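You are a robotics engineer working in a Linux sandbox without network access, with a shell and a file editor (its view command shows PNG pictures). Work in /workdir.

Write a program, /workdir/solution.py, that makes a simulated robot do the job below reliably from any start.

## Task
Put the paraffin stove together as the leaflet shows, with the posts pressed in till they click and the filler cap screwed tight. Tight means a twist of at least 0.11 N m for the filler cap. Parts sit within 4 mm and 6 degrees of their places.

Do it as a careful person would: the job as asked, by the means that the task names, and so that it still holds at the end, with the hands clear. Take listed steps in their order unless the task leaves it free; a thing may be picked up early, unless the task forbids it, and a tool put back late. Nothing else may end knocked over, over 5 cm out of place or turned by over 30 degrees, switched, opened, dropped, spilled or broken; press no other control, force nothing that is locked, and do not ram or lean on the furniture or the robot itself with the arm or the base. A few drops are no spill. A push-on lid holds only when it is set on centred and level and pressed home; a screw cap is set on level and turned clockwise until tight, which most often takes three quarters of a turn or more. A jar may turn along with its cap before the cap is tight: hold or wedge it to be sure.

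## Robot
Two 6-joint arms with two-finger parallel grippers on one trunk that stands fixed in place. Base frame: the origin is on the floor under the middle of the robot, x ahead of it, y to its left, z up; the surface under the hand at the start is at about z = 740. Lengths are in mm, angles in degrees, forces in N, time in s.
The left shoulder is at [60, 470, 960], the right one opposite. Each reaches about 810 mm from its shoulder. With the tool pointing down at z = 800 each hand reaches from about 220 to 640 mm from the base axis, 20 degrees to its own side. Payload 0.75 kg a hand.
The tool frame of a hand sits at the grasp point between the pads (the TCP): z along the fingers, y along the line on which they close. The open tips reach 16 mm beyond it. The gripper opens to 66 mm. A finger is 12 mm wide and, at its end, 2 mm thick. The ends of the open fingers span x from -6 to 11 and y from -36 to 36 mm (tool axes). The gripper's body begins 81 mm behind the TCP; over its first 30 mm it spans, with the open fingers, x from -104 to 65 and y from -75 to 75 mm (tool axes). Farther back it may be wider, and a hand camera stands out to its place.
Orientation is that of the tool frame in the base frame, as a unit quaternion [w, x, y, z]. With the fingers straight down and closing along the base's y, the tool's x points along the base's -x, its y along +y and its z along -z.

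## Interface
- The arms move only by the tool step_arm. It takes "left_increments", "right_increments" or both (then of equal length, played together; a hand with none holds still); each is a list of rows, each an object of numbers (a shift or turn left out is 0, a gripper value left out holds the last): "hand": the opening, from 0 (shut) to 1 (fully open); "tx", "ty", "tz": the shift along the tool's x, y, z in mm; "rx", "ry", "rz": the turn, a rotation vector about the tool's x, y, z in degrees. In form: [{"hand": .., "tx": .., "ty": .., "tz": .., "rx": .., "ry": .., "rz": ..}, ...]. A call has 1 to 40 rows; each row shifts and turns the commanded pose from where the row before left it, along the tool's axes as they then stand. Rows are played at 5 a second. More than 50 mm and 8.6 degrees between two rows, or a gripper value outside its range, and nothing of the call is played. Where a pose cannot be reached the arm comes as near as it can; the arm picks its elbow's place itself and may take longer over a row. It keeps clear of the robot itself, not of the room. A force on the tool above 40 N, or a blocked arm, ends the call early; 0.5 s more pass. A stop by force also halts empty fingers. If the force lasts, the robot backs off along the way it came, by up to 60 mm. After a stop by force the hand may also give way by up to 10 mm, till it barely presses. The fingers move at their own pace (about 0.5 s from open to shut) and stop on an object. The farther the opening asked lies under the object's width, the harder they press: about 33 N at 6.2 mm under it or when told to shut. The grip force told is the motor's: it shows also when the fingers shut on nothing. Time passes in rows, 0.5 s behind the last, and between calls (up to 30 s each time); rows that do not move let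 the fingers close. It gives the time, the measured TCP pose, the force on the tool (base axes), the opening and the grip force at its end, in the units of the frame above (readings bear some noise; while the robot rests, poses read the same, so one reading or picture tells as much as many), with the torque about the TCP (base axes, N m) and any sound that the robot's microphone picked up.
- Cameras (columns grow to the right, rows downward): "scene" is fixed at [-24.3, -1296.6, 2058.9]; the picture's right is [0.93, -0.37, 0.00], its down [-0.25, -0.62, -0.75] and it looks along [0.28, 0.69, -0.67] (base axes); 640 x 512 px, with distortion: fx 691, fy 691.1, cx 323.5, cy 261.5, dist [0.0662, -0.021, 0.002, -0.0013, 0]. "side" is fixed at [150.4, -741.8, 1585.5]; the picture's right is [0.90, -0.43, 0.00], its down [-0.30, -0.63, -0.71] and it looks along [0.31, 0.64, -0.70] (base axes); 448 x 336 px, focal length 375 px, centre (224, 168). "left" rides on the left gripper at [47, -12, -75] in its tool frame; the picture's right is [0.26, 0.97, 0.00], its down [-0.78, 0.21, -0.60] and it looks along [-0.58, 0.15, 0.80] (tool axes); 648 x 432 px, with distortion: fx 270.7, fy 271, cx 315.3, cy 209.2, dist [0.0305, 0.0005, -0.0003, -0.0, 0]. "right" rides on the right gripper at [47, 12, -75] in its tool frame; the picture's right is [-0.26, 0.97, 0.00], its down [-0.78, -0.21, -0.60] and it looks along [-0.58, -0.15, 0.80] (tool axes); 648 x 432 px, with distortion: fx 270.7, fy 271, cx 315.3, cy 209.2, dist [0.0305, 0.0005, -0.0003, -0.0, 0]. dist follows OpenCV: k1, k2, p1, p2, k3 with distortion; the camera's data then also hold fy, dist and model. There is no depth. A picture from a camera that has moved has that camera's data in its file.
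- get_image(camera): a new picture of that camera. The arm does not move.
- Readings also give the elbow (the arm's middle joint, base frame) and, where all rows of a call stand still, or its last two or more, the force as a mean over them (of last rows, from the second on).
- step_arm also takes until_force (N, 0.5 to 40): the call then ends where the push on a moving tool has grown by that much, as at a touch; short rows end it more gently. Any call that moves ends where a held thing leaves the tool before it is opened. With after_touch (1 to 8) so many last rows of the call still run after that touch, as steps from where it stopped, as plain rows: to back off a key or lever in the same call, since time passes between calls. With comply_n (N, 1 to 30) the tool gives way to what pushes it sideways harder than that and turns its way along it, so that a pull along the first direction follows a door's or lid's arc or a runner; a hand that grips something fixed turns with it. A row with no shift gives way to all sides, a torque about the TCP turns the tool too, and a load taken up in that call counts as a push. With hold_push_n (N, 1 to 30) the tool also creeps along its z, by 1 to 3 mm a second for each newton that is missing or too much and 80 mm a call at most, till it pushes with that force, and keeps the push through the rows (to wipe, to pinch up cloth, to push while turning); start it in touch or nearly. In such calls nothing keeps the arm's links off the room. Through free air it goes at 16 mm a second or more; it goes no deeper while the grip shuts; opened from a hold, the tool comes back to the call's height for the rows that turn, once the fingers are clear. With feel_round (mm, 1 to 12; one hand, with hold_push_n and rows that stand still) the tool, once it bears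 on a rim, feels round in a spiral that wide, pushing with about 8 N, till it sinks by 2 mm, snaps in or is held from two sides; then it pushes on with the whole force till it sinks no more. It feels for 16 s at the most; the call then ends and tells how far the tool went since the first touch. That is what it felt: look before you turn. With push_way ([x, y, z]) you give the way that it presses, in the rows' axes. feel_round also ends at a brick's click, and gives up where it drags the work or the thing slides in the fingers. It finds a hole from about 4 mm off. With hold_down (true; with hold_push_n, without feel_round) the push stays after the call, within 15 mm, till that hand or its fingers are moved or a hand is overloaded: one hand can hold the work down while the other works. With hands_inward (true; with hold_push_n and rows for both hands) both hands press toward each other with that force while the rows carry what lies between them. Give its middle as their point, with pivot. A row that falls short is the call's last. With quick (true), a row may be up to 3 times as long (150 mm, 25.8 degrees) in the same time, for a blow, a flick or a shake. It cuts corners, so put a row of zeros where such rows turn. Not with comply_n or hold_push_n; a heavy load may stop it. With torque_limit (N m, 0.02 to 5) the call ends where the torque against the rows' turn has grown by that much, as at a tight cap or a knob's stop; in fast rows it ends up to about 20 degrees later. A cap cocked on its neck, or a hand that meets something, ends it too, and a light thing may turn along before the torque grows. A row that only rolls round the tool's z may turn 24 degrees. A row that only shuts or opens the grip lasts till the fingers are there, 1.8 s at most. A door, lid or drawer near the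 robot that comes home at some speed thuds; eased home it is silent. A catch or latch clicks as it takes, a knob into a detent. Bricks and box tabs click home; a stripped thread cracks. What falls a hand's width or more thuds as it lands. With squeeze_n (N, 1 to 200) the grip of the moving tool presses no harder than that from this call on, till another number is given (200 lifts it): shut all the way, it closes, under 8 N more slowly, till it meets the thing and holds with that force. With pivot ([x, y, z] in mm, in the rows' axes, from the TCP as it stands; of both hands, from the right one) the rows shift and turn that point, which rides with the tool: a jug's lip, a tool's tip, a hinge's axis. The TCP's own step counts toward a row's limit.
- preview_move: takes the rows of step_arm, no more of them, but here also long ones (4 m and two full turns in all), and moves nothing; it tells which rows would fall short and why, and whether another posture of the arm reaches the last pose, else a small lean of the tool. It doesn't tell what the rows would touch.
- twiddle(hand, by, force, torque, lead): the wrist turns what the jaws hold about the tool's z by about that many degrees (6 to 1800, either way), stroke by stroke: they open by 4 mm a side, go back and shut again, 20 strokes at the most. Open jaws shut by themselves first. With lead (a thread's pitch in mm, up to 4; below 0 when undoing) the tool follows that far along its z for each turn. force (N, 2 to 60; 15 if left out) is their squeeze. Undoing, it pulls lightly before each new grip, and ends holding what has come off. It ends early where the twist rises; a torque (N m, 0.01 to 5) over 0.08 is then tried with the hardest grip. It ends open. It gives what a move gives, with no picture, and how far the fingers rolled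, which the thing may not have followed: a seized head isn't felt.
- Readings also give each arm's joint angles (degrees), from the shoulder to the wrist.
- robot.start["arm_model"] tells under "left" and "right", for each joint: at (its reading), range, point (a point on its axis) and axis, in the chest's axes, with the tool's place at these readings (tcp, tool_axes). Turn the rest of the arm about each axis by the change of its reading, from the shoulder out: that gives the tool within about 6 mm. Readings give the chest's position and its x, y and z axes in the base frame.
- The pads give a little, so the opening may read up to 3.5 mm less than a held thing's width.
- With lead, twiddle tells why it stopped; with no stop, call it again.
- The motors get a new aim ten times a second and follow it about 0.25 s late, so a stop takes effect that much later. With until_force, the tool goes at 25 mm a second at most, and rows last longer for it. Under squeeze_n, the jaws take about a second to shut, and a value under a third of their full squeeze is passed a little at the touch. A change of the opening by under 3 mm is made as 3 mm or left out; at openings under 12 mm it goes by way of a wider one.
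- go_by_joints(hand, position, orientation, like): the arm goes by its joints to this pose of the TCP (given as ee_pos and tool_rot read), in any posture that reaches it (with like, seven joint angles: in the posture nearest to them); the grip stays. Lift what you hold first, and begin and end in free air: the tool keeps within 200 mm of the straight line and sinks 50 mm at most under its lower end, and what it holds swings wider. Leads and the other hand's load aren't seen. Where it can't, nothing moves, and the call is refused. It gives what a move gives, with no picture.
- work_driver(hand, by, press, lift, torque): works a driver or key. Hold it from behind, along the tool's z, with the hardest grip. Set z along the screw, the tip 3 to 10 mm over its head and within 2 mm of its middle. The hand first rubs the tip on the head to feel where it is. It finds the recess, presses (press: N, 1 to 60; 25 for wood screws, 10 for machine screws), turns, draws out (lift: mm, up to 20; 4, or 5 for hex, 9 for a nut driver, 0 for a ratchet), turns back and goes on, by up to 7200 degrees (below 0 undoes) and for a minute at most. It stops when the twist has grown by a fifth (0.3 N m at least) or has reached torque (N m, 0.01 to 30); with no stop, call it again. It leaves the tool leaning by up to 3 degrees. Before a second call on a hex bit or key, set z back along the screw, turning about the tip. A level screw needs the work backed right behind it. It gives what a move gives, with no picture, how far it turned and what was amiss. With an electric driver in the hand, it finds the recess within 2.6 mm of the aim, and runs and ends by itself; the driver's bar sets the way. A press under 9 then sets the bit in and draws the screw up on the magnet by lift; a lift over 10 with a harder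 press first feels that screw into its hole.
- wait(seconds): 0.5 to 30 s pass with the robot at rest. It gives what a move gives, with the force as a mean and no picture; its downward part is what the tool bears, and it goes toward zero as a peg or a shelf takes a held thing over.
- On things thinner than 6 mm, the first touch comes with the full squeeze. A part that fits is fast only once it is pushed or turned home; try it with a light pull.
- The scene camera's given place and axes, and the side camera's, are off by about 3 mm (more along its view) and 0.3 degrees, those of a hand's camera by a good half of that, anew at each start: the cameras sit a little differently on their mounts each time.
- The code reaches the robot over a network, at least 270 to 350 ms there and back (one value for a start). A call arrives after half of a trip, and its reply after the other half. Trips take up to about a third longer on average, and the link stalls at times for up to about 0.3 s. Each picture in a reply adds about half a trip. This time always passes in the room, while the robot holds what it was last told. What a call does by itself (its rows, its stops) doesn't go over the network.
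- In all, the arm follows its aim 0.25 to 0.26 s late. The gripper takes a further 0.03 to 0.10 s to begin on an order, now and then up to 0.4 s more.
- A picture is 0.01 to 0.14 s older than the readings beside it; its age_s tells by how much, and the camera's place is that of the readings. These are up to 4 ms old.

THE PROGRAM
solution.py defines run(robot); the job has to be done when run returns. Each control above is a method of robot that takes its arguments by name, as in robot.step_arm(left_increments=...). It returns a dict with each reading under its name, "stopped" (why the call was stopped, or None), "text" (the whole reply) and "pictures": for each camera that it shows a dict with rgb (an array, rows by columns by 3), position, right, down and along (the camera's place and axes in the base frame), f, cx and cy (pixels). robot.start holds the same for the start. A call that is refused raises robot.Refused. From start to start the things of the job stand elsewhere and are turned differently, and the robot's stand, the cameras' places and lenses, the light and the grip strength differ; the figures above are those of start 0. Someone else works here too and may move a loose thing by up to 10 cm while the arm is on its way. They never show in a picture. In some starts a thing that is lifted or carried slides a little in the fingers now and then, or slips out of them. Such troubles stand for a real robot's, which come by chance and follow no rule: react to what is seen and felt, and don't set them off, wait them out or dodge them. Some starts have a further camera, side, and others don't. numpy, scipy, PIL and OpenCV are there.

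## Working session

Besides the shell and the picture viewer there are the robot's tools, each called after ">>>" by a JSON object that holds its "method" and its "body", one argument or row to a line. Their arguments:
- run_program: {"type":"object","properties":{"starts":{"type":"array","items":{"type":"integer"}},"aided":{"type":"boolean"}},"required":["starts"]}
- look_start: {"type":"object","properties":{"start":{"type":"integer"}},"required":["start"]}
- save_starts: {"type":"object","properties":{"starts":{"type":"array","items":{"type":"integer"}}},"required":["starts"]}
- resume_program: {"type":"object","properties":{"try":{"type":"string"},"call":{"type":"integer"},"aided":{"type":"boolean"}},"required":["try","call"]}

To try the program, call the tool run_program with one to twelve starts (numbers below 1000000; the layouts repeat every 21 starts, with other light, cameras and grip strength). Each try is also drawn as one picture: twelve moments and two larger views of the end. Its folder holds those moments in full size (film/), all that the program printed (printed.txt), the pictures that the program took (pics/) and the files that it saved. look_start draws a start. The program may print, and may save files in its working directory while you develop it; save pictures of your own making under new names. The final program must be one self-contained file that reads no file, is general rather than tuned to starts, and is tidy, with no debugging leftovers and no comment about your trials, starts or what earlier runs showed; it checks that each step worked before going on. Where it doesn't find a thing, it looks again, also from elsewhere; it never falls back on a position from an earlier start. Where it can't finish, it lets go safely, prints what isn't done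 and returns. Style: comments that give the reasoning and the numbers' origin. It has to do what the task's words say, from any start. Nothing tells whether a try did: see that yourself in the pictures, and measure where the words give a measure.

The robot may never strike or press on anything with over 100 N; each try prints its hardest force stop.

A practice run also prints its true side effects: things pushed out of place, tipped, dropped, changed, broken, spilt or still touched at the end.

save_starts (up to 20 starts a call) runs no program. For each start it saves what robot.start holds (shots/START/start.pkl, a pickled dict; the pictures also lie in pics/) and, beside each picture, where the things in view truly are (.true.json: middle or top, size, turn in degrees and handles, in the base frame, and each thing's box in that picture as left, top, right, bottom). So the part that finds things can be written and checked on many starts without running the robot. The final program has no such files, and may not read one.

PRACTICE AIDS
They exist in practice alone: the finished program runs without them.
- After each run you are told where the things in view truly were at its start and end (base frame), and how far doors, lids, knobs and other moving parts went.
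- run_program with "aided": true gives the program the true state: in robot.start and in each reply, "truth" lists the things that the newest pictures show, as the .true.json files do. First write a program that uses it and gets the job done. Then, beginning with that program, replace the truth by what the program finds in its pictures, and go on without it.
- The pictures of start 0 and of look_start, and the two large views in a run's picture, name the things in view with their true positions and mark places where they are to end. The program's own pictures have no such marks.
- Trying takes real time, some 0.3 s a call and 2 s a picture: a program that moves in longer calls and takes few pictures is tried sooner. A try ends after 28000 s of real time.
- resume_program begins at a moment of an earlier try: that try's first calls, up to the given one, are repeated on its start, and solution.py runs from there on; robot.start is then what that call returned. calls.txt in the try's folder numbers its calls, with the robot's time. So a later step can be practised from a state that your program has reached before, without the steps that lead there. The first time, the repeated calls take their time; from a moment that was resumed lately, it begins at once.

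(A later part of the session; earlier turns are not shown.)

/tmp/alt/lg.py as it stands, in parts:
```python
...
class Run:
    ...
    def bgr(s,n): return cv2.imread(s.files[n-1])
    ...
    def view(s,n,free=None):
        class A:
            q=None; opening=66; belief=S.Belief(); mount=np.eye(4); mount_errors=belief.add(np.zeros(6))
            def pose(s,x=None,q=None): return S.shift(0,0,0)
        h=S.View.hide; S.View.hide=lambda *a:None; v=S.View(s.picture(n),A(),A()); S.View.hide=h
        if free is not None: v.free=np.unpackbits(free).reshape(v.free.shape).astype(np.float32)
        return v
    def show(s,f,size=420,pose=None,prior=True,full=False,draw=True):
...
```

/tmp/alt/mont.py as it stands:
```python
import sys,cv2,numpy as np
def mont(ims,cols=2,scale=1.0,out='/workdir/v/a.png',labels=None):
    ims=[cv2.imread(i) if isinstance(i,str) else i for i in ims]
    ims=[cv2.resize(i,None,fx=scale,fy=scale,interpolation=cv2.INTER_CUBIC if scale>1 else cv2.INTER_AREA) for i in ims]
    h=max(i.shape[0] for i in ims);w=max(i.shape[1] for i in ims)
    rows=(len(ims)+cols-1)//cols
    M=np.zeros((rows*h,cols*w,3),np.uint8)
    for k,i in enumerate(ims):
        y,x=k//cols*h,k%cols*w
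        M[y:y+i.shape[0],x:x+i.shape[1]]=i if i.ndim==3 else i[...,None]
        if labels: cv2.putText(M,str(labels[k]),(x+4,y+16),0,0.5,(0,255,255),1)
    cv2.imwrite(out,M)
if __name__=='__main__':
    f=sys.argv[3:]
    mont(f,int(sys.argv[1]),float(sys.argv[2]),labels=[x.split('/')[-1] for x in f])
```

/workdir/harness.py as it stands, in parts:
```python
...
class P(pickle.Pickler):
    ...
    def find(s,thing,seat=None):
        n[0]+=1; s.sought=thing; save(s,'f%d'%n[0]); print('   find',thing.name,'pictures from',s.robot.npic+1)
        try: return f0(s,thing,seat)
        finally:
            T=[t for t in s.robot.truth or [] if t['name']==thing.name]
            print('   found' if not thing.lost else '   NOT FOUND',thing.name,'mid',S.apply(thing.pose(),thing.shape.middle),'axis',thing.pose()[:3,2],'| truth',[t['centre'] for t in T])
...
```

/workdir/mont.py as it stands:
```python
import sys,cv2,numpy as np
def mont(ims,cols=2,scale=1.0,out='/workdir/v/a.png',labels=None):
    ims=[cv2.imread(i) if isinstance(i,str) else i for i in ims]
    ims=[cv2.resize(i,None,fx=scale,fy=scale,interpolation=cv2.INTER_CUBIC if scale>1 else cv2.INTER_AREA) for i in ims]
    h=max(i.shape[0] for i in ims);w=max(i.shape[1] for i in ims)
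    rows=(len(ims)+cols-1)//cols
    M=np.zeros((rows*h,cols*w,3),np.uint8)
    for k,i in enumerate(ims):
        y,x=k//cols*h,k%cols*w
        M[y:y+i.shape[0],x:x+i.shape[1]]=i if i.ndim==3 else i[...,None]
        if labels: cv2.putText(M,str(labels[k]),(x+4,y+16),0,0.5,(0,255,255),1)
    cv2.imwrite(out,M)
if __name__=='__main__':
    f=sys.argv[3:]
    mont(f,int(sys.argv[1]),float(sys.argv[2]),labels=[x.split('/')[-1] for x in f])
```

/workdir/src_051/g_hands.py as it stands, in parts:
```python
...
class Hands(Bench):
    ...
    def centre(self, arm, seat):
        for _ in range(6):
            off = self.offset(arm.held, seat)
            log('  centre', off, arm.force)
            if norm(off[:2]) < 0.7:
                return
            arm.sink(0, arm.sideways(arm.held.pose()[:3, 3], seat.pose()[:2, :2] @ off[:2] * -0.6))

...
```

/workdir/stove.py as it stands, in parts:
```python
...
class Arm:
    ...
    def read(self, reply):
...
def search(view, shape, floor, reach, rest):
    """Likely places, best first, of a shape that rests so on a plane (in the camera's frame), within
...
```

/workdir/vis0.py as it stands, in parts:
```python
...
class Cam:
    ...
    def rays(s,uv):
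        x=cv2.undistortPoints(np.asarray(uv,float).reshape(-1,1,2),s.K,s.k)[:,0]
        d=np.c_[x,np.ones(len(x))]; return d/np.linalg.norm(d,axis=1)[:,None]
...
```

>>> {"method": "run_program", "body": {
  "starts": [0,1,2,3,4,5,6,7,8,9],
  "aided": true
}}

```text
start 0: the program ran to its end; ended at 1163 s after 398 calls; force stops 0; side effects: none; picture: runs/056_start0/film.png
truly, at the start (base frame, mm): stove tank middle [494.0, 38.0, 790.0], turned -94.0 degrees; wick middle [569.0, 321.0, 803.0], turned -96.0 degrees; wick middle [565.0, 287.0, 803.0], turned -96.0 degrees; wick middle [562.0, 253.0, 803.0], turned -96.0 degrees; wick middle [559.0, 219.0, 803.0], turned -96.0 degrees; wick middle [604.0, 317.0, 803.0], turned -96.0 degrees; wick middle [601.0, 283.0, 803.0], turned -96.0 degrees; wick middle [598.0, 249.0, 803.0], turned -96.0 degrees; wick middle [594.0, 216.0, 803.0], turned -96.0 degrees; narrow sleeve middle [385.0, -161.0, 780.0], turned -94.0 degrees; wide sleeve middle [548.0, -320.0, 780.0], turned -76.0 degrees; heat jacket middle [544.0, -176.0, 780.0], turned -90.0 degrees; flame spreader middle [292.0, -81.0, 752.0], turned -85.0 degrees; drip plate middle [366.0, 308.0, 748.0], turned -89.0 degrees; pot support middle [359.0, -334.0, 756.0], turned -92.0 degrees; post middle [622.0, 465.0, 814.0], turned -95.0 degrees
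truly, at the end (base frame, mm): stove tank middle [494.0, 38.0, 790.0], turned -94.0 degrees; wick middle [569.0, 321.0, 803.0], turned -96.0 degrees; wick middle [565.0, 287.0, 803.0], turned -96.0 degrees; wick middle [562.0, 253.0, 803.0], turned -96.0 degrees; wick middle [559.0, 219.0, 803.0], turned -96.0 degrees; wick middle [604.0, 317.0, 803.0], turned -96.0 degrees; wick middle [601.0, 283.0, 803.0], turned -96.0 degrees; wick middle [598.0, 249.0, 803.0], turned -96.0 degrees; wick middle [594.0, 216.0, 803.0], turned -96.0 degrees; narrow sleeve middle [495.0, 38.0, 872.0], turned 11.0 degrees; wide sleeve middle [493.0, 39.0, 872.0], turned 28.0 degrees; heat jacket middle [495.0, 39.0, 872.0], turned -113.0 degrees; flame spreader middle [495.0, 39.0, 916.0], turned 167.0 degrees; drip plate middle [366.0, 308.0, 748.0], turned -89.0 degrees; pot support middle [359.0, -334.0, 756.0], turned -92.0 degrees; post middle [705.0, 453.0, 765.0], turned -116.0 degrees
>> FAILED post there is no way to handle the post
>> FAILED post there is no way to handle the post

start 1: the program ran to its end; ended at 1277 s after 532 calls; force stops 0; side effects: none; picture: runs/056_start1/film.png
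truly, at the start (base frame, mm): stove tank middle [487.0, 19.0, 790.0], turned -85.0 degrees; wick middle [579.0, 300.0, 803.0], turned -103.0 degrees; wick middle [571.0, 266.0, 803.0], turned -103.0 degrees; wick middle [563.0, 233.0, 803.0], turned -103.0 degrees; wick middle [555.0, 200.0, 803.0], turned -103.0 degrees; wick middle [614.0, 291.0, 803.0], turned -103.0 degrees; wick middle [606.0, 258.0, 803.0], turned -103.0 degrees; wick middle [598.0, 225.0, 803.0], turned -103.0 degrees; wick middle [591.0, 192.0, 803.0], turned -103.0 degrees; narrow sleeve middle [426.0, -158.0, 780.0], turned -98.0 degrees; wide sleeve middle [536.0, -373.0, 780.0], turned -116.0 degrees; heat jacket middle [564.0, -200.0, 780.0], turned -90.0 degrees; flame spreader middle [315.0, -161.0, 752.0], turned -96.0 degrees; drip plate middle [384.0, 316.0, 748.0], turned -96.0 degrees; pot support middle [357.0, -307.0, 756.0], turned -88.0 degrees; post middle [697.0, 435.0, 814.0], turned -79.0 degrees
truly, at the end (base frame, mm): stove tank middle [486.0, 20.0, 790.0], turned -85.0 degrees; wick middle [579.0, 300.0, 803.0], turned -103.0 degrees; wick middle [571.0, 266.0, 803.0], turned -103.0 degrees; wick middle [563.0, 233.0, 803.0], turned -103.0 degrees; wick middle [555.0, 200.0, 803.0], turned -103.0 degrees; wick middle [614.0, 291.0, 803.0], turned -103.0 degrees; wick middle [606.0, 258.0, 803.0], turned -103.0 degrees; wick middle [598.0, 225.0, 803.0], turned -103.0 degrees; wick middle [591.0, 192.0, 803.0], turned -103.0 degrees; narrow sleeve middle [486.0, 20.0, 872.0], turned 8.0 degrees; wide sleeve middle [488.0, 19.0, 872.0], turned -172.0 degrees; heat jacket middle [486.0, 21.0, 872.0], turned -19.0 degrees; flame spreader middle [486.0, 21.0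, 916.0], turned 129.0 degrees; drip plate middle [384.0, 316.0, 748.0], turned -96.0 degrees; pot support middle [357.0, -307.0, 756.0], turned -88.0 degrees; post middle [584.0, 28.0, 864.0], turned -103.0 degrees
>> FAILED post the post did not go in
>> FAILED post there is no way to handle the post

start 2: the program ran to its end; ended at 1198 s after 497 calls; force stops 0; side effects: wick leg1 is still touched; picture: runs/056_start2/film.png
truly, at the start (base frame, mm): stove tank middle [511.0, 29.0, 790.0], turned -99.0 degrees; wick middle [552.0, 307.0, 803.0], turned -91.0 degrees; wick middle [551.0, 273.0, 803.0], turned -91.0 degrees; wick middle [551.0, 239.0, 803.0], turned -91.0 degrees; wick middle [551.0, 205.0, 803.0], turned -91.0 degrees; wick middle [588.0, 307.0, 803.0], turned -91.0 degrees; wick middle [587.0, 273.0, 803.0], turned -91.0 degrees; wick middle [587.0, 239.0, 803.0], turned -91.0 degrees; wick middle [587.0, 205.0, 803.0], turned -91.0 degrees; narrow sleeve middle [423.0, -165.0, 780.0], turned -72.0 degrees; wide sleeve middle [545.0, -336.0, 780.0], turned -86.0 degrees; heat jacket middle [545.0, -197.0, 780.0], turned -91.0 degrees; flame spreader middle [314.0, -152.0, 752.0], turned -120.0 degrees; drip plate middle [385.0, 361.0, 748.0], turned -83.0 degrees; pot support middle [358.0, -323.0, 756.0], turned -95.0 degrees; post middle [605.0, 454.0, 814.0], turned -97.0 degrees
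truly, at the end (base frame, mm): stove tank middle [511.0, 28.0, 790.0], turned -99.0 degrees; wick middle [552.0, 307.0, 803.0], turned -91.0 degrees; wick middle [551.0, 273.0, 803.0], turned -91.0 degrees; wick middle [551.0, 239.0, 803.0], turned -91.0 degrees; wick middle [551.0, 205.0, 803.0], turned -91.0 degrees; wick middle [585.0, 304.0, 803.0], turned -71.0 degrees; wick middle [585.0, 270.0, 803.0], turned -70.0 degrees; wick middle [587.0, 239.0, 803.0], turned -91.0 degrees; wick middle [587.0, 205.0, 803.0], turned -91.0 degrees; narrow sleeve middle [512.0, 29.0, 872.0], turned -19.0 degrees; wide sleeve middle [513.0, 30.0, 872.0], turned -122.0 degrees; heat jacket middle [512.0, 28.0, 872.0], turned -39.0 degrees; flame spreader middle [512.0, 30.0, 916.0], turned 111.0 degrees; drip plate middle [385.0, 361.0, 748.0], turned -83.0 degrees; pot support middle [358.0, -323.0, 756.0], turned -95.0 degrees; post middle [442.0, -38.0, 949.0], turned -141.0 degrees
>> FAILED post the fingers missed the post
>> FAILED post the post did not go in
TROUBLE the left hand has no free way

start 3: the program ran to its end; ended at 1092 s after 405 calls; force stops 0; side effects: none; picture: runs/056_start3/film.png
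truly, at the start (base frame, mm): stove tank middle [519.0, 25.0, 790.0], turned -88.0 degrees; wick middle [591.0, 290.0, 803.0], turned -76.0 degrees; wick middle [599.0, 257.0, 803.0], turned -76.0 degrees; wick middle [607.0, 224.0, 803.0], turned -76.0 degrees; wick middle [615.0, 191.0, 803.0], turned -76.0 degrees; wick middle [626.0, 299.0, 803.0], turned -76.0 degrees; wick middle [634.0, 266.0, 803.0], turned -76.0 degrees; wick middle [642.0, 233.0, 803.0], turned -76.0 degrees; wick middle [650.0, 200.0, 803.0], turned -76.0 degrees; narrow sleeve middle [317.0, -59.0, 780.0], turned -91.0 degrees; wide sleeve middle [565.0, -340.0, 780.0], turned -92.0 degrees; heat jacket middle [564.0, -189.0, 780.0], turned -95.0 degrees; flame spreader middle [352.0, -155.0, 752.0], turned -84.0 degrees; drip plate middle [407.0, 339.0, 748.0], turned -90.0 degrees; pot support middle [356.0, -313.0, 756.0], turned -84.0 degrees; post middle [630.0, 449.0, 814.0], turned -121.0 degrees
truly, at the end (base frame, mm): stove tank middle [520.0, 25.0, 790.0], turned -88.0 degrees; wick middle [591.0, 290.0, 803.0], turned -76.0 degrees; wick middle [599.0, 257.0, 803.0], turned -76.0 degrees; wick middle [607.0, 224.0, 803.0], turned -76.0 degrees; wick middle [615.0, 191.0, 803.0], turned -76.0 degrees; wick middle [626.0, 299.0, 803.0], turned -76.0 degrees; wick middle [634.0, 266.0, 803.0], turned -76.0 degrees; wick middle [642.0, 233.0, 803.0], turned -76.0 degrees; wick middle [650.0, 200.0, 803.0], turned -76.0 degrees; narrow sleeve middle [520.0, 26.0, 872.0], turned 64.0 degrees; wide sleeve middle [522.0, 26.0, 872.0], turned -47.0 degrees; heat jacket middle [520.0, 26.0, 872.0], turned -107.0 degrees; flame spreader middle [521.0, 27.0, 916.0], turned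 27.0 degrees; drip plate middle [407.0, 339.0, 748.0], turned -90.0 degrees; pot support middle [356.0, -313.0, 756.0], turned -84.0 degrees; post middle [474.0, -61.0, 864.0], turned -66.0 degrees
>> FAILED post there is no way to handle the post

start 4: the program ran to its end; ended at 1220 s after 418 calls; force stops 0; side effects: none; picture: runs/056_start4/film.png
truly, at the start (base frame, mm): stove tank middle [494.0, 19.0, 790.0], turned -87.0 degrees; wick middle [577.0, 304.0, 803.0], turned -96.0 degrees; wick middle [573.0, 270.0, 803.0], turned -96.0 degrees; wick middle [570.0, 236.0, 803.0], turned -96.0 degrees; wick middle [566.0, 203.0, 803.0], turned -96.0 degrees; wick middle [612.0, 300.0, 803.0], turned -96.0 degrees; wick middle [609.0, 267.0, 803.0], turned -96.0 degrees; wick middle [605.0, 233.0, 803.0], turned -96.0 degrees; wick middle [602.0, 199.0, 803.0], turned -96.0 degrees; narrow sleeve middle [422.0, -185.0, 780.0], turned -109.0 degrees; wide sleeve middle [594.0, -372.0, 780.0], turned -113.0 degrees; heat jacket middle [572.0, -202.0, 780.0], turned -87.0 degrees; flame spreader middle [327.0, -163.0, 752.0], turned -99.0 degrees; drip plate middle [382.0, 334.0, 748.0], turned -98.0 degrees; pot support middle [357.0, -348.0, 756.0], turned -95.0 degrees; post middle [582.0, 438.0, 814.0], turned -89.0 degrees
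truly, at the end (base frame, mm): stove tank middle [494.0, 19.0, 790.0], turned -87.0 degrees; wick middle [577.0, 304.0, 803.0], turned -96.0 degrees; wick middle [573.0, 270.0, 803.0], turned -96.0 degrees; wick middle [570.0, 236.0, 803.0], turned -96.0 degrees; wick middle [566.0, 203.0, 803.0], turned -96.0 degrees; wick middle [612.0, 300.0, 803.0], turned -96.0 degrees; wick middle [609.0, 267.0, 803.0], turned -96.0 degrees; wick middle [605.0, 233.0, 803.0], turned -96.0 degrees; wick middle [602.0, 199.0, 803.0], turned -96.0 degrees; narrow sleeve middle [495.0, 20.0, 872.0], turned -64.0 degrees; wide sleeve middle [496.0, 21.0, 872.0], turned 27.0 degrees; heat jacket middle [495.0, 20.0, 872.0], turned -80.0 degrees; flame spreader middle [495.0, 20.0, 916.0], turned 26.0 degrees; drip plate middle [382.0, 334.0, 748.0], turned -98.0 degrees; pot support middle [357.0, -348.0, 756.0], turned -95.0 degrees; post middle [645.0, 442.0, 769.0], turned -83.0 degrees
>> FAILED post the fingers missed the post
>> FAILED post the post is not where it should be

start 5: the program ran to its end; ended at 1219 s after 416 calls; force stops 0; side effects: none; picture: runs/056_start5/film.png
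truly, at the start (base frame, mm): stove tank middle [488.0, 28.0, 790.0], turned -87.0 degrees; wick middle [559.0, 293.0, 803.0], turned -71.0 degrees; wick middle [570.0, 261.0, 803.0], turned -71.0 degrees; wick middle [581.0, 229.0, 803.0], turned -71.0 degrees; wick middle [592.0, 197.0, 803.0], turned -71.0 degrees; wick middle [593.0, 305.0, 803.0], turned -71.0 degrees; wick middle [604.0, 273.0, 803.0], turned -71.0 degrees; wick middle [615.0, 241.0, 803.0], turned -71.0 degrees; wick middle [626.0, 209.0, 803.0], turned -71.0 degrees; narrow sleeve middle [408.0, -160.0, 780.0], turned -79.0 degrees; wide sleeve middle [545.0, -387.0, 780.0], turned -111.0 degrees; heat jacket middle [543.0, -210.0, 780.0], turned -95.0 degrees; flame spreader middle [312.0, -154.0, 752.0], turned -101.0 degrees; drip plate middle [391.0, 352.0, 748.0], turned -90.0 degrees; pot support middle [356.0, -328.0, 756.0], turned -85.0 degrees; post middle [608.0, 473.0, 814.0], turned -113.0 degrees
truly, at the end (base frame, mm): stove tank middle [489.0, 28.0, 790.0], turned -87.0 degrees; wick middle [559.0, 293.0, 803.0], turned -71.0 degrees; wick middle [568.0, 258.0, 803.0], turned -66.0 degrees; wick middle [581.0, 229.0, 803.0], turned -71.0 degrees; wick middle [592.0, 197.0, 803.0], turned -71.0 degrees; wick middle [594.0, 305.0, 803.0], turned -71.0 degrees; wick middle [604.0, 273.0, 803.0], turned -71.0 degrees; wick middle [615.0, 241.0, 803.0], turned -71.0 degrees; wick middle [626.0, 208.0, 803.0], turned -71.0 degrees; narrow sleeve middle [489.0, 29.0, 872.0], turned -28.0 degrees; wide sleeve middle [489.0, 30.0, 872.0], turned 34.0 degrees; heat jacket middle [489.0, 29.0, 872.0], turned -128.0 degrees; flame spreader middle [490.0, 29.0, 916.0], turned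 123.0 degrees; drip plate middle [391.0, 352.0, 748.0], turned -90.0 degrees; pot support middle [356.0, -328.0, 756.0], turned -85.0 degrees; post middle [445.0, -59.0, 864.0], turned -75.0 degrees
>> FAILED post there is no way to handle the post
>> FAILED post there is no way to handle the post

start 6: the program ran to its end; ended at 1317 s after 434 calls; force stops 0; side effects: wick leg3 on the floor; picture: runs/056_start6/film.png
truly, at the start (base frame, mm): stove tank middle [467.0, 40.0, 790.0], turned -92.0 degrees; wick middle [619.0, 303.0, 803.0], turned -89.0 degrees; wick middle [619.0, 269.0, 803.0], turned -89.0 degrees; wick middle [620.0, 235.0, 803.0], turned -89.0 degrees; wick middle [620.0, 201.0, 803.0], turned -89.0 degrees; wick middle [655.0, 304.0, 803.0], turned -89.0 degrees; wick middle [655.0, 270.0, 803.0], turned -89.0 degrees; wick middle [656.0, 236.0, 803.0], turned -89.0 degrees; wick middle [656.0, 202.0, 803.0], turned -89.0 degrees; narrow sleeve middle [411.0, -146.0, 780.0], turned -90.0 degrees; wide sleeve middle [537.0, -377.0, 780.0], turned -106.0 degrees; heat jacket middle [556.0, -206.0, 780.0], turned -91.0 degrees; flame spreader middle [311.0, -142.0, 752.0], turned -108.0 degrees; drip plate middle [390.0, 346.0, 748.0], turned -82.0 degrees; pot support middle [355.0, -321.0, 756.0], turned -85.0 degrees; post middle [581.0, 451.0, 814.0], turned -76.0 degrees
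truly, at the end (base frame, mm): stove tank middle [468.0, 40.0, 790.0], turned -92.0 degrees; wick middle [619.0, 303.0, 803.0], turned -89.0 degrees; wick middle [619.0, 269.0, 803.0], turned -89.0 degrees; wick middle [620.0, 235.0, 803.0], turned -89.0 degrees; wick middle [655.0, 304.0, 803.0], turned -89.0 degrees; wick middle [655.0, 270.0, 803.0], turned -89.0 degrees; wick middle [656.0, 236.0, 803.0], turned -89.0 degrees; wick middle [656.0, 202.0, 803.0], turned -89.0 degrees; narrow sleeve middle [468.0, 41.0, 872.0], turned -123.0 degrees; wide sleeve middle [469.0, 42.0, 872.0], turned 24.0 degrees; heat jacket middle [468.0, 41.0, 872.0], turned -26.0 degrees; flame spreader middle [468.0, 42.0, 916.0], turned 124.0 degrees; drip plate middle [390.0, 346.0, 748.0], turned -82.0 degrees; pot support middle [355.0, -321.0, 756.0], turned -85.0 degrees; post middle [648.0, 467.0, 768.0], turned -80.0 degrees; post middle [664.0, 440.0, 766.0], turned -80.0 degrees
>> FAILED post the post is not where it should be
>> FAILED post the post is not where it should be
>> FAILED post the fingers missed the post

start 7: the program ran to its end; ended at 895 s after 324 calls; force stops 0; side effects: wick leg3 is still touched; picture: runs/056_start7/film.png
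truly, at the start (base frame, mm): stove tank middle [513.0, 39.0, 790.0], turned -86.0 degrees; wick middle [585.0, 315.0, 803.0], turned -85.0 degrees; wick middle [588.0, 281.0, 803.0], turned -85.0 degrees; wick middle [591.0, 247.0, 803.0], turned -85.0 degrees; wick middle [594.0, 213.0, 803.0], turned -85.0 degrees; wick middle [620.0, 318.0, 803.0], turned -85.0 degrees; wick middle [624.0, 284.0, 803.0], turned -85.0 degrees; wick middle [627.0, 251.0, 803.0], turned -85.0 degrees; wick middle [630.0, 217.0, 803.0], turned -85.0 degrees; narrow sleeve middle [402.0, -189.0, 780.0], turned -70.0 degrees; wide sleeve middle [584.0, -339.0, 780.0], turned -97.0 degrees; heat jacket middle [568.0, -192.0, 780.0], turned -90.0 degrees; flame spreader middle [293.0, -142.0, 752.0], turned -116.0 degrees; drip plate middle [392.0, 369.0, 748.0], turned -98.0 degrees; pot support middle [362.0, -362.0, 756.0], turned -85.0 degrees; post middle [629.0, 455.0, 814.0], turned -105.0 degrees
truly, at the end (base frame, mm): stove tank middle [513.0, 39.0, 790.0], turned -86.0 degrees; wick middle [585.0, 315.0, 803.0], turned -85.0 degrees; wick middle [588.0, 281.0, 803.0], turned -85.0 degrees; wick middle [591.0, 247.0, 803.0], turned -85.0 degrees; wick middle [594.0, 213.0, 803.0], turned -85.0 degrees; wick middle [620.0, 318.0, 803.0], turned -85.0 degrees; wick middle [624.0, 284.0, 803.0], turned -85.0 degrees; wick middle [627.0, 251.0, 803.0], turned -85.0 degrees; wick middle [630.0, 217.0, 803.0], turned -85.0 degrees; narrow sleeve middle [513.0, 40.0, 872.0], turned 77.0 degrees; wide sleeve middle [513.0, 40.0, 872.0], turned -124.0 degrees; heat jacket middle [562.0, -194.0, 780.0], turned -93.0 degrees; flame spreader middle [513.0, 41.0, 916.0], turned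 98.0 degrees; drip plate middle [392.0, 369.0, 748.0], turned -98.0 degrees; pot support middle [362.0, -362.0, 756.0], turned -85.0 degrees; post middle [629.0, 453.0, 814.0], turned -100.0 degrees
>> FAILED heat jacket the heat jacket slipped out
>> FAILED post the post did not go in
TROUBLE the left hand has no free way

start 8: the program ran to its end; ended at 1091 s after 386 calls; force stops 2, the hardest at 46 N; side effects: none; picture: runs/056_start8/film.png
truly, at the start (base frame, mm): stove tank middle [524.0, 39.0, 790.0], turned -86.0 degrees; wick middle [570.0, 320.0, 803.0], turned -100.0 degrees; wick middle [564.0, 287.0, 803.0], turned -100.0 degrees; wick middle [558.0, 253.0, 803.0], turned -100.0 degrees; wick middle [552.0, 220.0, 803.0], turned -100.0 degrees; wick middle [605.0, 314.0, 803.0], turned -100.0 degrees; wick middle [599.0, 280.0, 803.0], turned -100.0 degrees; wick middle [593.0, 247.0, 803.0], turned -100.0 degrees; wick middle [587.0, 213.0, 803.0], turned -100.0 degrees; narrow sleeve middle [411.0, -145.0, 780.0], turned -103.0 degrees; wide sleeve middle [550.0, -378.0, 780.0], turned -108.0 degrees; heat jacket middle [570.0, -197.0, 780.0], turned -117.0 degrees; flame spreader middle [296.0, -68.0, 752.0], turned -90.0 degrees; drip plate middle [388.0, 351.0, 748.0], turned -88.0 degrees; pot support middle [370.0, -325.0, 756.0], turned -90.0 degrees; post middle [561.0, 454.0, 814.0], turned -77.0 degrees
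truly, at the end (base frame, mm): stove tank middle [524.0, 39.0, 790.0], turned -86.0 degrees; wick middle [575.0, 317.0, 803.0], turned -119.0 degrees; wick middle [567.0, 286.0, 803.0], turned -99.0 degrees; wick middle [565.0, 255.0, 803.0], turned -105.0 degrees; wick middle [558.0, 222.0, 803.0], turned -103.0 degrees; wick middle [608.0, 312.0, 803.0], turned -94.0 degrees; wick middle [602.0, 281.0, 803.0], turned -99.0 degrees; wick middle [599.0, 247.0, 803.0], turned -100.0 degrees; wick middle [593.0, 214.0, 803.0], turned -101.0 degrees; narrow sleeve middle [525.0, 40.0, 872.0], turned -9.0 degrees; wide sleeve middle [524.0, 40.0, 872.0], turned 107.0 degrees; heat jacket middle [524.0, 40.0, 872.0], turned -123.0 degrees; flame spreader middle [525.0, 41.0, 916.0], turned 154.0 degrees; drip plate middle [388.0, 351.0, 748.0], turned -88.0 degrees; pot support middle [370.0, -325.0, 756.0], turned -90.0 degrees; post middle [669.0, 379.0, 745.0], turned -176.0 degrees
>> FAILED post there is no way to handle the post
>> FAILED post stopped in row 5 (left hand): the force on the tool passed its limit at 44

start 9: the program ran to its end; ended at 985 s after 384 calls; force stops 0; side effects: none; picture: runs/056_start9/film.png
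truly, at the start (base frame, mm): stove tank middle [475.0, 24.0, 790.0], turned -88.0 degrees; wick middle [570.0, 318.0, 803.0], turned -90.0 degrees; wick middle [570.0, 284.0, 803.0], turned -90.0 degrees; wick middle [570.0, 250.0, 803.0], turned -90.0 degrees; wick middle [570.0, 216.0, 803.0], turned -90.0 degrees; wick middle [606.0, 318.0, 803.0], turned -90.0 degrees; wick middle [606.0, 284.0, 803.0], turned -90.0 degrees; wick middle [606.0, 250.0, 803.0], turned -90.0 degrees; wick middle [606.0, 216.0, 803.0], turned -90.0 degrees; narrow sleeve middle [392.0, -159.0, 780.0], turned -62.0 degrees; wide sleeve middle [562.0, -364.0, 780.0], turned -93.0 degrees; heat jacket middle [551.0, -193.0, 780.0], turned -92.0 degrees; flame spreader middle [286.0, -127.0, 752.0], turned -85.0 degrees; drip plate middle [412.0, 324.0, 748.0], turned -90.0 degrees; pot support middle [356.0, -335.0, 756.0], turned -98.0 degrees; post middle [617.0, 457.0, 814.0], turned -83.0 degrees
truly, at the end (base frame, mm): stove tank middle [475.0, 24.0, 790.0], turned -88.0 degrees; wick middle [570.0, 318.0, 803.0], turned -90.0 degrees; wick middle [570.0, 284.0, 803.0], turned -90.0 degrees; wick middle [570.0, 250.0, 803.0], turned -90.0 degrees; wick middle [570.0, 216.0, 803.0], turned -90.0 degrees; wick middle [606.0, 318.0, 803.0], turned -90.0 degrees; wick middle [606.0, 284.0, 803.0], turned -90.0 degrees; wick middle [606.0, 250.0, 803.0], turned -90.0 degrees; wick middle [606.0, 216.0, 803.0], turned -90.0 degrees; narrow sleeve middle [475.0, 25.0, 872.0], turned -149.0 degrees; wide sleeve middle [476.0, 24.0, 872.0], turned -154.0 degrees; heat jacket middle [475.0, 25.0, 872.0], turned -24.0 degrees; flame spreader middle [476.0, 25.0, 916.0], turned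 136.0 degrees; drip plate middle [412.0, 324.0, 748.0], turned -90.0 degrees; pot support middle [356.0, -336.0, 756.0], turned -98.0 degrees; post middle [573.0, 28.0, 864.0], turned -105.0 degrees
>> FAILED post the fingers missed the post
>> FAILED post the left hand has no free way
```

```bash
cd /workdir; for d in runs/056_start*; do echo "## $d"; grep "^>> \|^Trying\|^   found\|^   NOT\|^TROUBLE\|^   find" $d/dev.txt | python3 -c "
import sys,re
out=[]
for l in sys.stdin:
    l=l.rstrip()
    l=re.sub(r'Trying again, as ','T:',l)
    l=re.sub(r'stopped in row.*the held thing left.*','slip',l)
    l=re.sub(r'(\d+)\.\d+(?=[ \],])',lambda m:m.group(0) if m.group(1)=='0' else m.group(1),l)
    l=re.sub(r' +',' ',l)
    out.append(l[:150])
txt='\n'.join(out)
i=txt.find('>> DROP post')
print(' ; '.join(x[:60] for x in txt[:i].split('\n') if not x.startswith((' find','>> DROP','T:slip')) and 'slipped' not in x).replace('sleeve','').replace(' found ','').replace('>> ','')[:900])
"; done
```

```text
## runs/056_start0
narrow  mid [ 397 -152 779] axis [-0.01 0. 1. ] ; OK narrow  1 ; wide  mid [ 569 -316 780] axis [0. 0. 1.] | tru ; OK wide  1 ; heat jacket mid [ 541 -202 778] axis [0. 0. 1.] | tru ; OK heat jacket 1 ; flame spreader mid [304 -71 751] axis [-0. -0.01 1. ] ; OK flame spreader 1 ; 
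## runs/056_start1
narrow  mid [ 343 -202 770 ] axis [ 0.86 0.51 - ; OK narrow  1 ; wide  mid [ 531 -358 779] axis [-0. 0.01 1. ] | ; OK wide  1 ; heat jacket mid [ 589 -203 780] axis [-0. 0. 1.] | tr ; OK heat jacket 1 ; T:the flame spreader did not go in. ; OK flame spreader 1 ; 
## runs/056_start2
narrow  mid [ 350 -223 772] axis [ 0.77 0.63 -0 ; OK narrow  1 ; T:the wide  is not where it should be. ; wide  mid [ 541 -431 779] axis [0. 0.01 1. ] |  ; wide  mid [ 548 -429 780] axis [-0. 0. 1.] | tr ; OK wide  2 ; heat jacket mid [ 530 -203 779] axis [-0. 0.01 1. ] | ; OK heat jacket 1 ; OK flame spreader 0 ; 
## runs/056_start3
narrow  mid [ 297 -138 767] axis [0.22 0.97 0.  ; OK narrow  1 ; wide  mid [ 588 -341 778] axis [ 0. -0. 1.] | t ; OK wide  1 ; heat jacket mid [ 548 -195 778] axis [0. 0. 1.] | tru ; T:the heat jacket did not go in. ; OK heat jacket 2 ; OK flame spreader 0 ; 
## runs/056_start4
narrow  mid [ 366 -219 767] axis [0.72 0.69 0.0 ; OK narrow  1 ; wide  mid [ 516 -375 778] axis [0.01 0.01 1. ]  ; OK wide  1 ; heat jacket mid [ 534 -225 777] axis [ 0.01 -0. 1. ]  ; OK heat jacket 1 ; OK flame spreader 0 ; 
## runs/056_start5
narrow  mid [ 336 -205 766] axis [0.84 0.54 0.  ; T:the fingers missed the narrow . ; OK narrow  2 ; wide  mid [ 459 -318 782] axis [0.09 0.01 1. ]  ; OK wide  1 ; heat jacket mid [ 510 -205 778] axis [0. 0. 1.] | tru ; OK heat jacket 1 ; OK flame spreader 0 ; 
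## runs/056_start6
narrow  mid [ 310 -225 782 ] axis [-0.05 0.14 0 ; OK narrow  1 ; wide  mid [ 406 -450 785] axis [ 0.88 0.48 -0.  ; OK wide  1 ; heat jacket mid [ 507 -193 778] axis [-0. 0. 1.] | tr ; OK heat jacket 1 ; OK flame spreader 0 ; 
## runs/056_start7
narrow  mid [ 263 -188 767] axis [-0.97 0.26 0. ; OK narrow  1 ; wide  mid [ 545 -357 779] axis [0.01 0. 1. ] |  ; OK wide  1 ; T:the heat jacket is not where it should be. ; heat jacket mid [ 568 -196 778] axis [0.01 0. 1. ] |  ; T:the heat jacket is not where it should be. ; heat jacket mid [ 569 -196 777] axis [ 0.01 -0. 1. ]  ; T:the heat jacket is not where it should be. ; heat jacket mid [ 569 -196 778] axis [0.01 0. 1. ] |  ; OK flame spreader 0 ; 
## runs/056_start8
narrow  mid [ 415 -148 777] axis [-0.01 0. 1. ] ; OK narrow  1 ; wide  mid [ 484 -423 786] axis [0.63 0.77 0. ]  ; OK wide  1 ; heat jacket mid [ 572 -218 779] axis [0. 0. 1.] | tru ; OK heat jacket 1 ; OK flame spreader 0 ; 
## runs/056_start9
narrow  mid [ 292 -178 768] axis [0.87 0.5 0.01 ; OK narrow  1 ; wide  mid [ 524 -336 778] axis [-0. 0.01 1. ] | ; OK wide  1 ; heat jacket mid [ 524 -192 779] axis [-0. 0. 1.] | tr ; OK heat jacket 1 ; OK flame spreader 0 ; 
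```

```bash
cd /workdir; grep -n -B3 -A22 "plan heat jacket" runs/056_start7/dev.txt | cut -c1-170 | sed -n 1,50p; python3 - <<'E'
from lg import *
R=Run('056_start7')
F=[f for f in R.fits if f['name']=='heat jacket' and f['score']<0.16]
print([(f['n'],round(f['score'],2),f['count']) for f in F])
seen=[];ims=[]
for f in F:
    if f['n'] not in seen and f['count']>30: seen.append(f['n']); ims.append(R.show(f,600,full=True)[100:500])
mont(ims[-2:],2)
E
```

```text
101-  highest side [0.59 0.68 1.37] 0.2
102-check wide sleeve [  0.41   0.9    1.04  -0.04  -0.21 -27.89] [0.32, 0.35, 0.35, 0.32]
103->> OK wide sleeve 1
104:plan heat jacket right 0.4 38.0 [ 17.  54.  68.  39.  32. -66.] [43. 59. 40. -0. 44. -4.]
105-   evidence heat jacket 0.15 1 0.0 best 3.0
106-Trying again, as the heat jacket is not where it should be.
107-== saved f3 at call 163 t=417.4
108-   find heat jacket pictures from 53
109-  guess heat jacket [ 568.5  -195.41  738.79] 0.0 82.6 [ 568.64 -196.06  738.02] 0.0
110-   evidence heat jacket 0.15 1 0.0 best 3.0
111-  guess heat jacket [ 568.5  -195.41  738.77] 0.0 82.8 [ 568.71 -196.39  738.02] 0.0
112-  guess heat jacket [ 569.53 -196.54  738.75] 0.0 82.5 [ 568.89 -196.58  737.97] 0.0
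113-  guess heat jacket [ 568.62 -196.89  738.75] 0.0 83.2 [ 568.72 -196.63  738.03] 0.0
114-  guess heat jacket [ 568.42 -196.87  738.75] 0.0 83.0 [ 568.7  -196.64  738.02] 0.0
115-   found heat jacket mid [ 568.96 -196.59  778.03] axis [0.01 0.   1.  ] | truth [[568.0, -192.0, 780.0]]
116:plan heat jacket right 0.4 38.0 [ 17.  54.  68.  39.  32. -66.] [43. 59. 40. -1. 44. -4.]
117-   evidence heat jacket 0.15 1 0.0 best 3.0
118-Trying again, as the heat jacket is not where it should be.
119-== saved f4 at call 176 t=457.3
120-   find heat jacket pictures from 57
121-  guess heat jacket [ 568.5  -195.41  738.75] 0.0 83.7 [ 568.74 -195.77  737.88] 0.0
122-   evidence heat jacket 0.15 1 0.0 best 3.0
123-  guess heat jacket [ 568.72 -196.63  738.72] 0.0 84.3 [ 568.87 -196.1   737.87] 0.0
124-  guess heat jacket [ 569.61 -195.86  738.73] 0.0 84.0 [ 568.98 -196.    737.84] 0.0
125-  guess heat jacket [ 568.7  -196.35  738.73] 0.0 84.0 [ 568.87 -196.07  737.9 ] 0.0
126-  guess heat jacket [ 568.52 -196.14  738.74] 0.0 84.0 [ 568.86 -196.03  737.9 ] 0.0
127-   evidence heat jacket 0.15 1 -15.3 best 3.0
128-   found heat jacket mid [ 569.12 -196.11  777.87] axis [ 0.01 -0.    1.  ] | truth [[568.0, -192.0, 780.0]]
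129:plan heat jacket right 0.4 38.0 [ 17.  54.  68.  39.  32. -66.] [43. 59. 40. -1. 44. -3.]
130-   evidence heat jacket 0.15 1 0.0 best 3.0
131-Trying again, as the heat jacket is not where it should be.
132-== saved f5 at call 189 t=498.0
133-   find heat jacket pictures from 61
134-  guess heat jacket [ 568.5  -195.41  738.7 ] 0.0 83.6 [ 568.77 -196.14  738.24] 0.0
135-   evidence heat jacket 0.15 1 0.0 best 3.0
136-  guess heat jacket [ 568.87 -196.1   738.67] 0.0 83.8 [ 568.92 -196.54  738.23] 0.0
137-  guess heat jacket [ 569.32 -196.19  738.67] 0.0 84.0 [ 568.98 -196.53  738.21] 0.0
138-  guess heat jacket [ 568.75 -196.56  738.67] 0.0 84.1 [ 568.91 -196.59  738.22] 0.0
139-  guess heat jacket [ 568.63 -196.3   738.67] 0.0 83.7 [ 568.88 -196.55  738.22] 0.0
140-   evidence heat jacket 0.15 1 -16.1 best 3.0
141-   evidence heat jacket 1 1 4.3 best 3.0
142-   evidence heat jacket 1 -1 7.8 best 4.3
143-  guess heat jacket [541.64 -45.26 738.73] 90.0 7.8 [546.02 -67.92 816.39] 103.0
144-   found heat jacket mid [ 569.15 -196.55  778.22] axis [0.01 0.   1.  ] | truth [[568.0, -192.0, 780.0]]
145:plan heat jacket right -0.3 32.0 [23. 48. 78. -5. 23.  3.] [45. 61. 34. -9. 54. 12.]
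146-miss [-0.48  0.2  -1.02] [-0.03  0.06  0.11  0.48 -0.15 -0.38] [ 0.15 -0.05 -0.05 -0.02]
147-grasp [0.59 0.2  0.5 ] opening 1.4 [0.32, 0.32]
148-hangs [-1.5   0.6   2.27  0.56 -0.27  1.35] [0.42, 0.42]
149-making room for right
150->> DROP heat jacket row 6 at [ 570.42 -194.05  916.76]
[(15, 0.0, 0), (15, 0.0, 0), (52, np.float64(0.13), 100), (52, np.float64(0.13), 100), (53, 0.0, 0), (54, 0.0, 0), (55, 0.0, 0), (53, 0.0, 0), (54, 0.0, 0), (55, 0.0, 0), (55, 0.0, 0), (54, 0.0, 0), (53, 0.0, 0), (56, np.float64(0.13), 98), (56, np.float64(0.13), 98), (57, 0.0, 0), (58, 0.0, 0), (59, 0.0, 0), (57, 0.0, 0), (58, 0.0, 0), (59, 0.0, 0), (59, 0.0, 0), (58, 0.0, 0), (57, 0.0, 0), (57, np.float64(0.03), 112), (58, np.float64(0.04), 28), (59, np.float64(0.03), 101), (58, 0.0, 0), (59, np.float64(0.03), 63), (59, np.float64(0.07), 56), (58, np.float64(0.11), 79), (60, np.float64(0.14), 99), (60, np.float64(0.14), 99), (61, 0.0, 0), (62, 0.0, 0), (63, 0.0, 0), (61, 0.0, 0), (62, 0.0, 0), (63, 0.0, 0), (63, 0.0, 0), (62, 0.0, 0), (61, 0.0, 0), (61, np.float64(0.04), 115), (62, np.float64(0.04), 41), (63, np.float64(0.02), 99), (62, 0.0, 0), (63, np.float64(0.04), 70), (63, np.float64(0.1), 67), (62, np.float64(0.13), 61)]
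```

View /workdir/v/a.png

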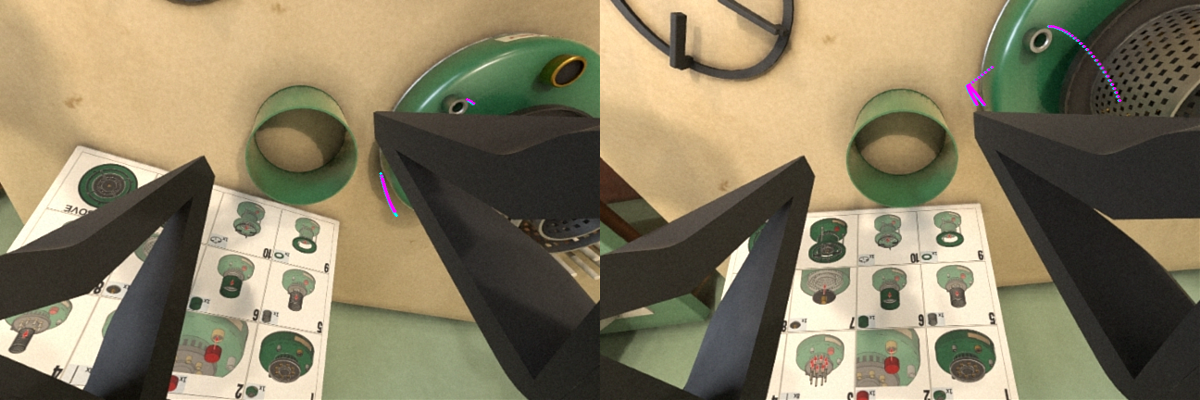

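```bash
cd /workdir; python3 - <<'E'
from lg import *
R=Run('056_start7')
f=[f for f in R.fits if f['name']=='heat jacket' and f['n']==52][0]
mont([R.show(f,648,full=True)[108:540],R.bgr(52)],2)
import numpy as np
v=R.view(52,f['free']); print(np.median(v.colour.reshape(-1,3),0))
# scores at approach for all jacket/wide approaches
import glob
for name in ('heat jacket','wide sleeve','narrow sleeve','flame spreader','pot support','drip plate','filler cap'):
  out=[]
  for d in sorted(glob.glob('runs/05[136]_*')):
    t=open(d+'/dev.txt').read().split('plan '+name)
    if len(t)>1:
        import re
        m=re.search(r'grasp .*\[(.*?)\]\n',t[1])
        if m: out.append(float(m.group(1).split(',')[-1]))
  print(name,sorted(out)[:10],np.median(out))
E
```

```text
[-0.96 -0.02  0.04]
heat jacket [0.24, 0.24, 0.24, 0.25, 0.25, 0.26, 0.27, 0.28, 0.28, 0.28] 0.34
wide sleeve [0.21, 0.3, 0.33, 0.34, 0.34, 0.39, 0.39, 0.4, 0.41, 0.42] 0.43
narrow sleeve [0.36, 0.38, 0.39, 0.39, 0.4, 0.4, 0.4, 0.4, 0.41, 0.41] 0.46
flame spreader [0.27, 0.29, 0.3, 0.32, 0.34, 0.34, 0.36, 0.36, 0.36, 0.36] 0.37
pot support [0.18, 0.19, 0.2, 0.2, 0.21, 0.21, 0.21, 0.21, 0.22, 0.22] 0.235
drip plate [0.45, 0.46, 0.47, 0.48, 0.48, 0.49, 0.5, 0.5, 0.51, 0.52] 0.52
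filler cap [0.43, 0.43, 0.44, 0.44, 0.45, 0.49, 0.5, 0.5, 0.51, 0.51] 0.53
```

View /workdir/v/a.png

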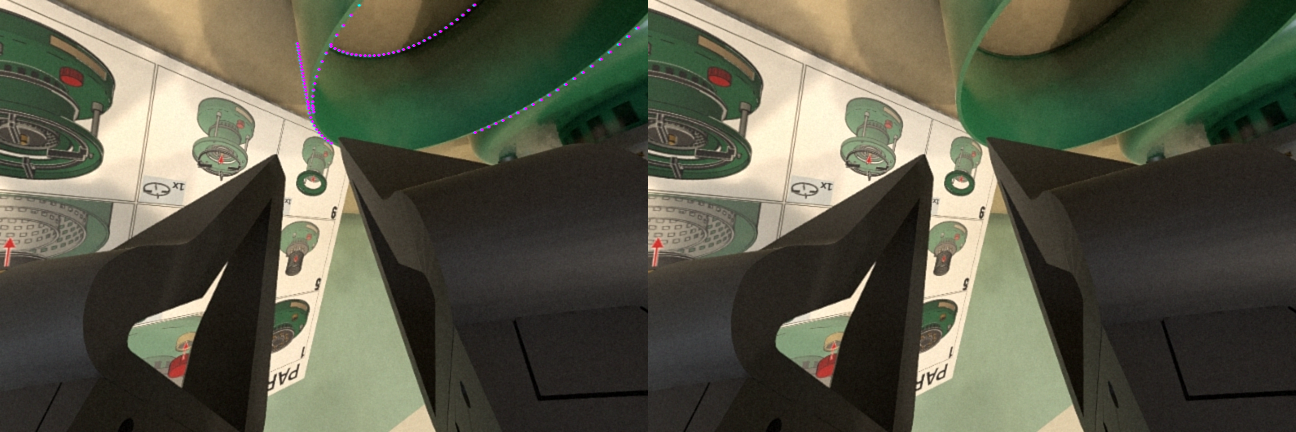

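```bash
cd /workdir; cat > t80.py <<'E'
from lg import *
import sys
def yard(v,cam,mode):
    red,green,blue=cv2.split(np.log(v.image+10)); light=(red+green+blue)/3; col=np.dstack([light,red-green,green-blue])
    tan=(np.abs(red-green-0.15)<0.15)&(np.abs(green-blue-0.27)<0.17)&(v.free>0)
    if mode==0: tan&=light>4.4
    else:
        r,c=np.indices(light.shape); rays=np.dstack([(c-v.centre[0])/v.focal[0],(r-v.centre[1])/v.focal[1],np.ones_like(light)])@cam[:3,:3].T
        t=(740-cam[2,3])/np.minimum(rays[...,2],-1e-3); x=cam[0,3]+t*rays[...,0]; y=cam[1,3]+t*rays[...,1]
        tan&=(light>4.4)&(x>200)&(x<690)&(np.abs(y)<600)
    return col,(np.median(col[tan],0) if tan.sum()>500 else None),tan.sum()
if __name__=='__main__':
  R=Run(sys.argv[1]); seen={}
  for f in R.fits: seen.setdefault(f['n'],f)
  for n,f in seen.items():
    v=R.view(n,f['free']); a=yard(v,f['cam'],0); b=yard(v,f['cam'],1)
    if n%int(sys.argv[2])==0 or n==52: print(n,f['arm'],f['name'],a[1],a[2],b[1],b[2])
E
python3 t80.py 056_start7 4
```

```text
4 left tank [4.87 0.14 0.32] 79174 [4.88 0.15 0.31] 49890
8 right tank [5.03 0.15 0.32] 69590 [4.96 0.16 0.33] 33999
12 right tank [5.22 0.14 0.31] 73746 [5.04 0.16 0.33] 21099
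16 right pot support [5.15 0.15 0.29] 107601 [5.13 0.15 0.29] 79004
20 left drip plate [5.   0.15 0.32] 95660 [5.02 0.15 0.31] 66556
24 right tank [5.11 0.15 0.3 ] 102353 [5.09 0.15 0.3 ] 77994
28 right narrow sleeve [4.83 0.12 0.23] 31003 [4.83 0.12 0.23] 30054
32 right tank [4.94 0.14 0.32] 69742 [4.69 0.14 0.28] 18271
36 right tank [5.05 0.14 0.33] 68438 [4.94 0.15 0.31] 10883
40 right tank [5.15 0.15 0.28] 113350 [5.12 0.15 0.29] 71363
44 left tank [4.91 0.13 0.29] 64374 [4.97 0.13 0.28] 26476
48 left tank [4.97 0.13 0.3 ] 59479 [4.97 0.13 0.28] 28684
52 right heat jacket [5.15 0.08 0.13] 49801 [4.82 0.14 0.28] 17969
56 right heat jacket [5.09 0.08 0.14] 50403 [4.78 0.14 0.28] 19724
60 right heat jacket [5.13 0.08 0.13] 49797 [4.79 0.14 0.28] 17694
64 right heat jacket [5.1  0.14 0.28] 69383 [5.01 0.15 0.29] 47294
68 right tank [4.91 0.15 0.33] 50126 [4.86 0.16 0.33] 18960
72 left tank [4.94 0.14 0.32] 95402 [4.92 0.15 0.32] 56866
76 left tank [4.83 0.14 0.33] 80363 [4.77 0.15 0.32] 38560
80 left tank [4.89 0.14 0.32] 110118 [4.91 0.15 0.3 ] 57570
84 left post [4.89 0.13 0.33] 69231 [4.69 0.14 0.35] 14093
88 left post [4.69 0.14 0.34] 62592 [4.67 0.15 0.33] 42366
```

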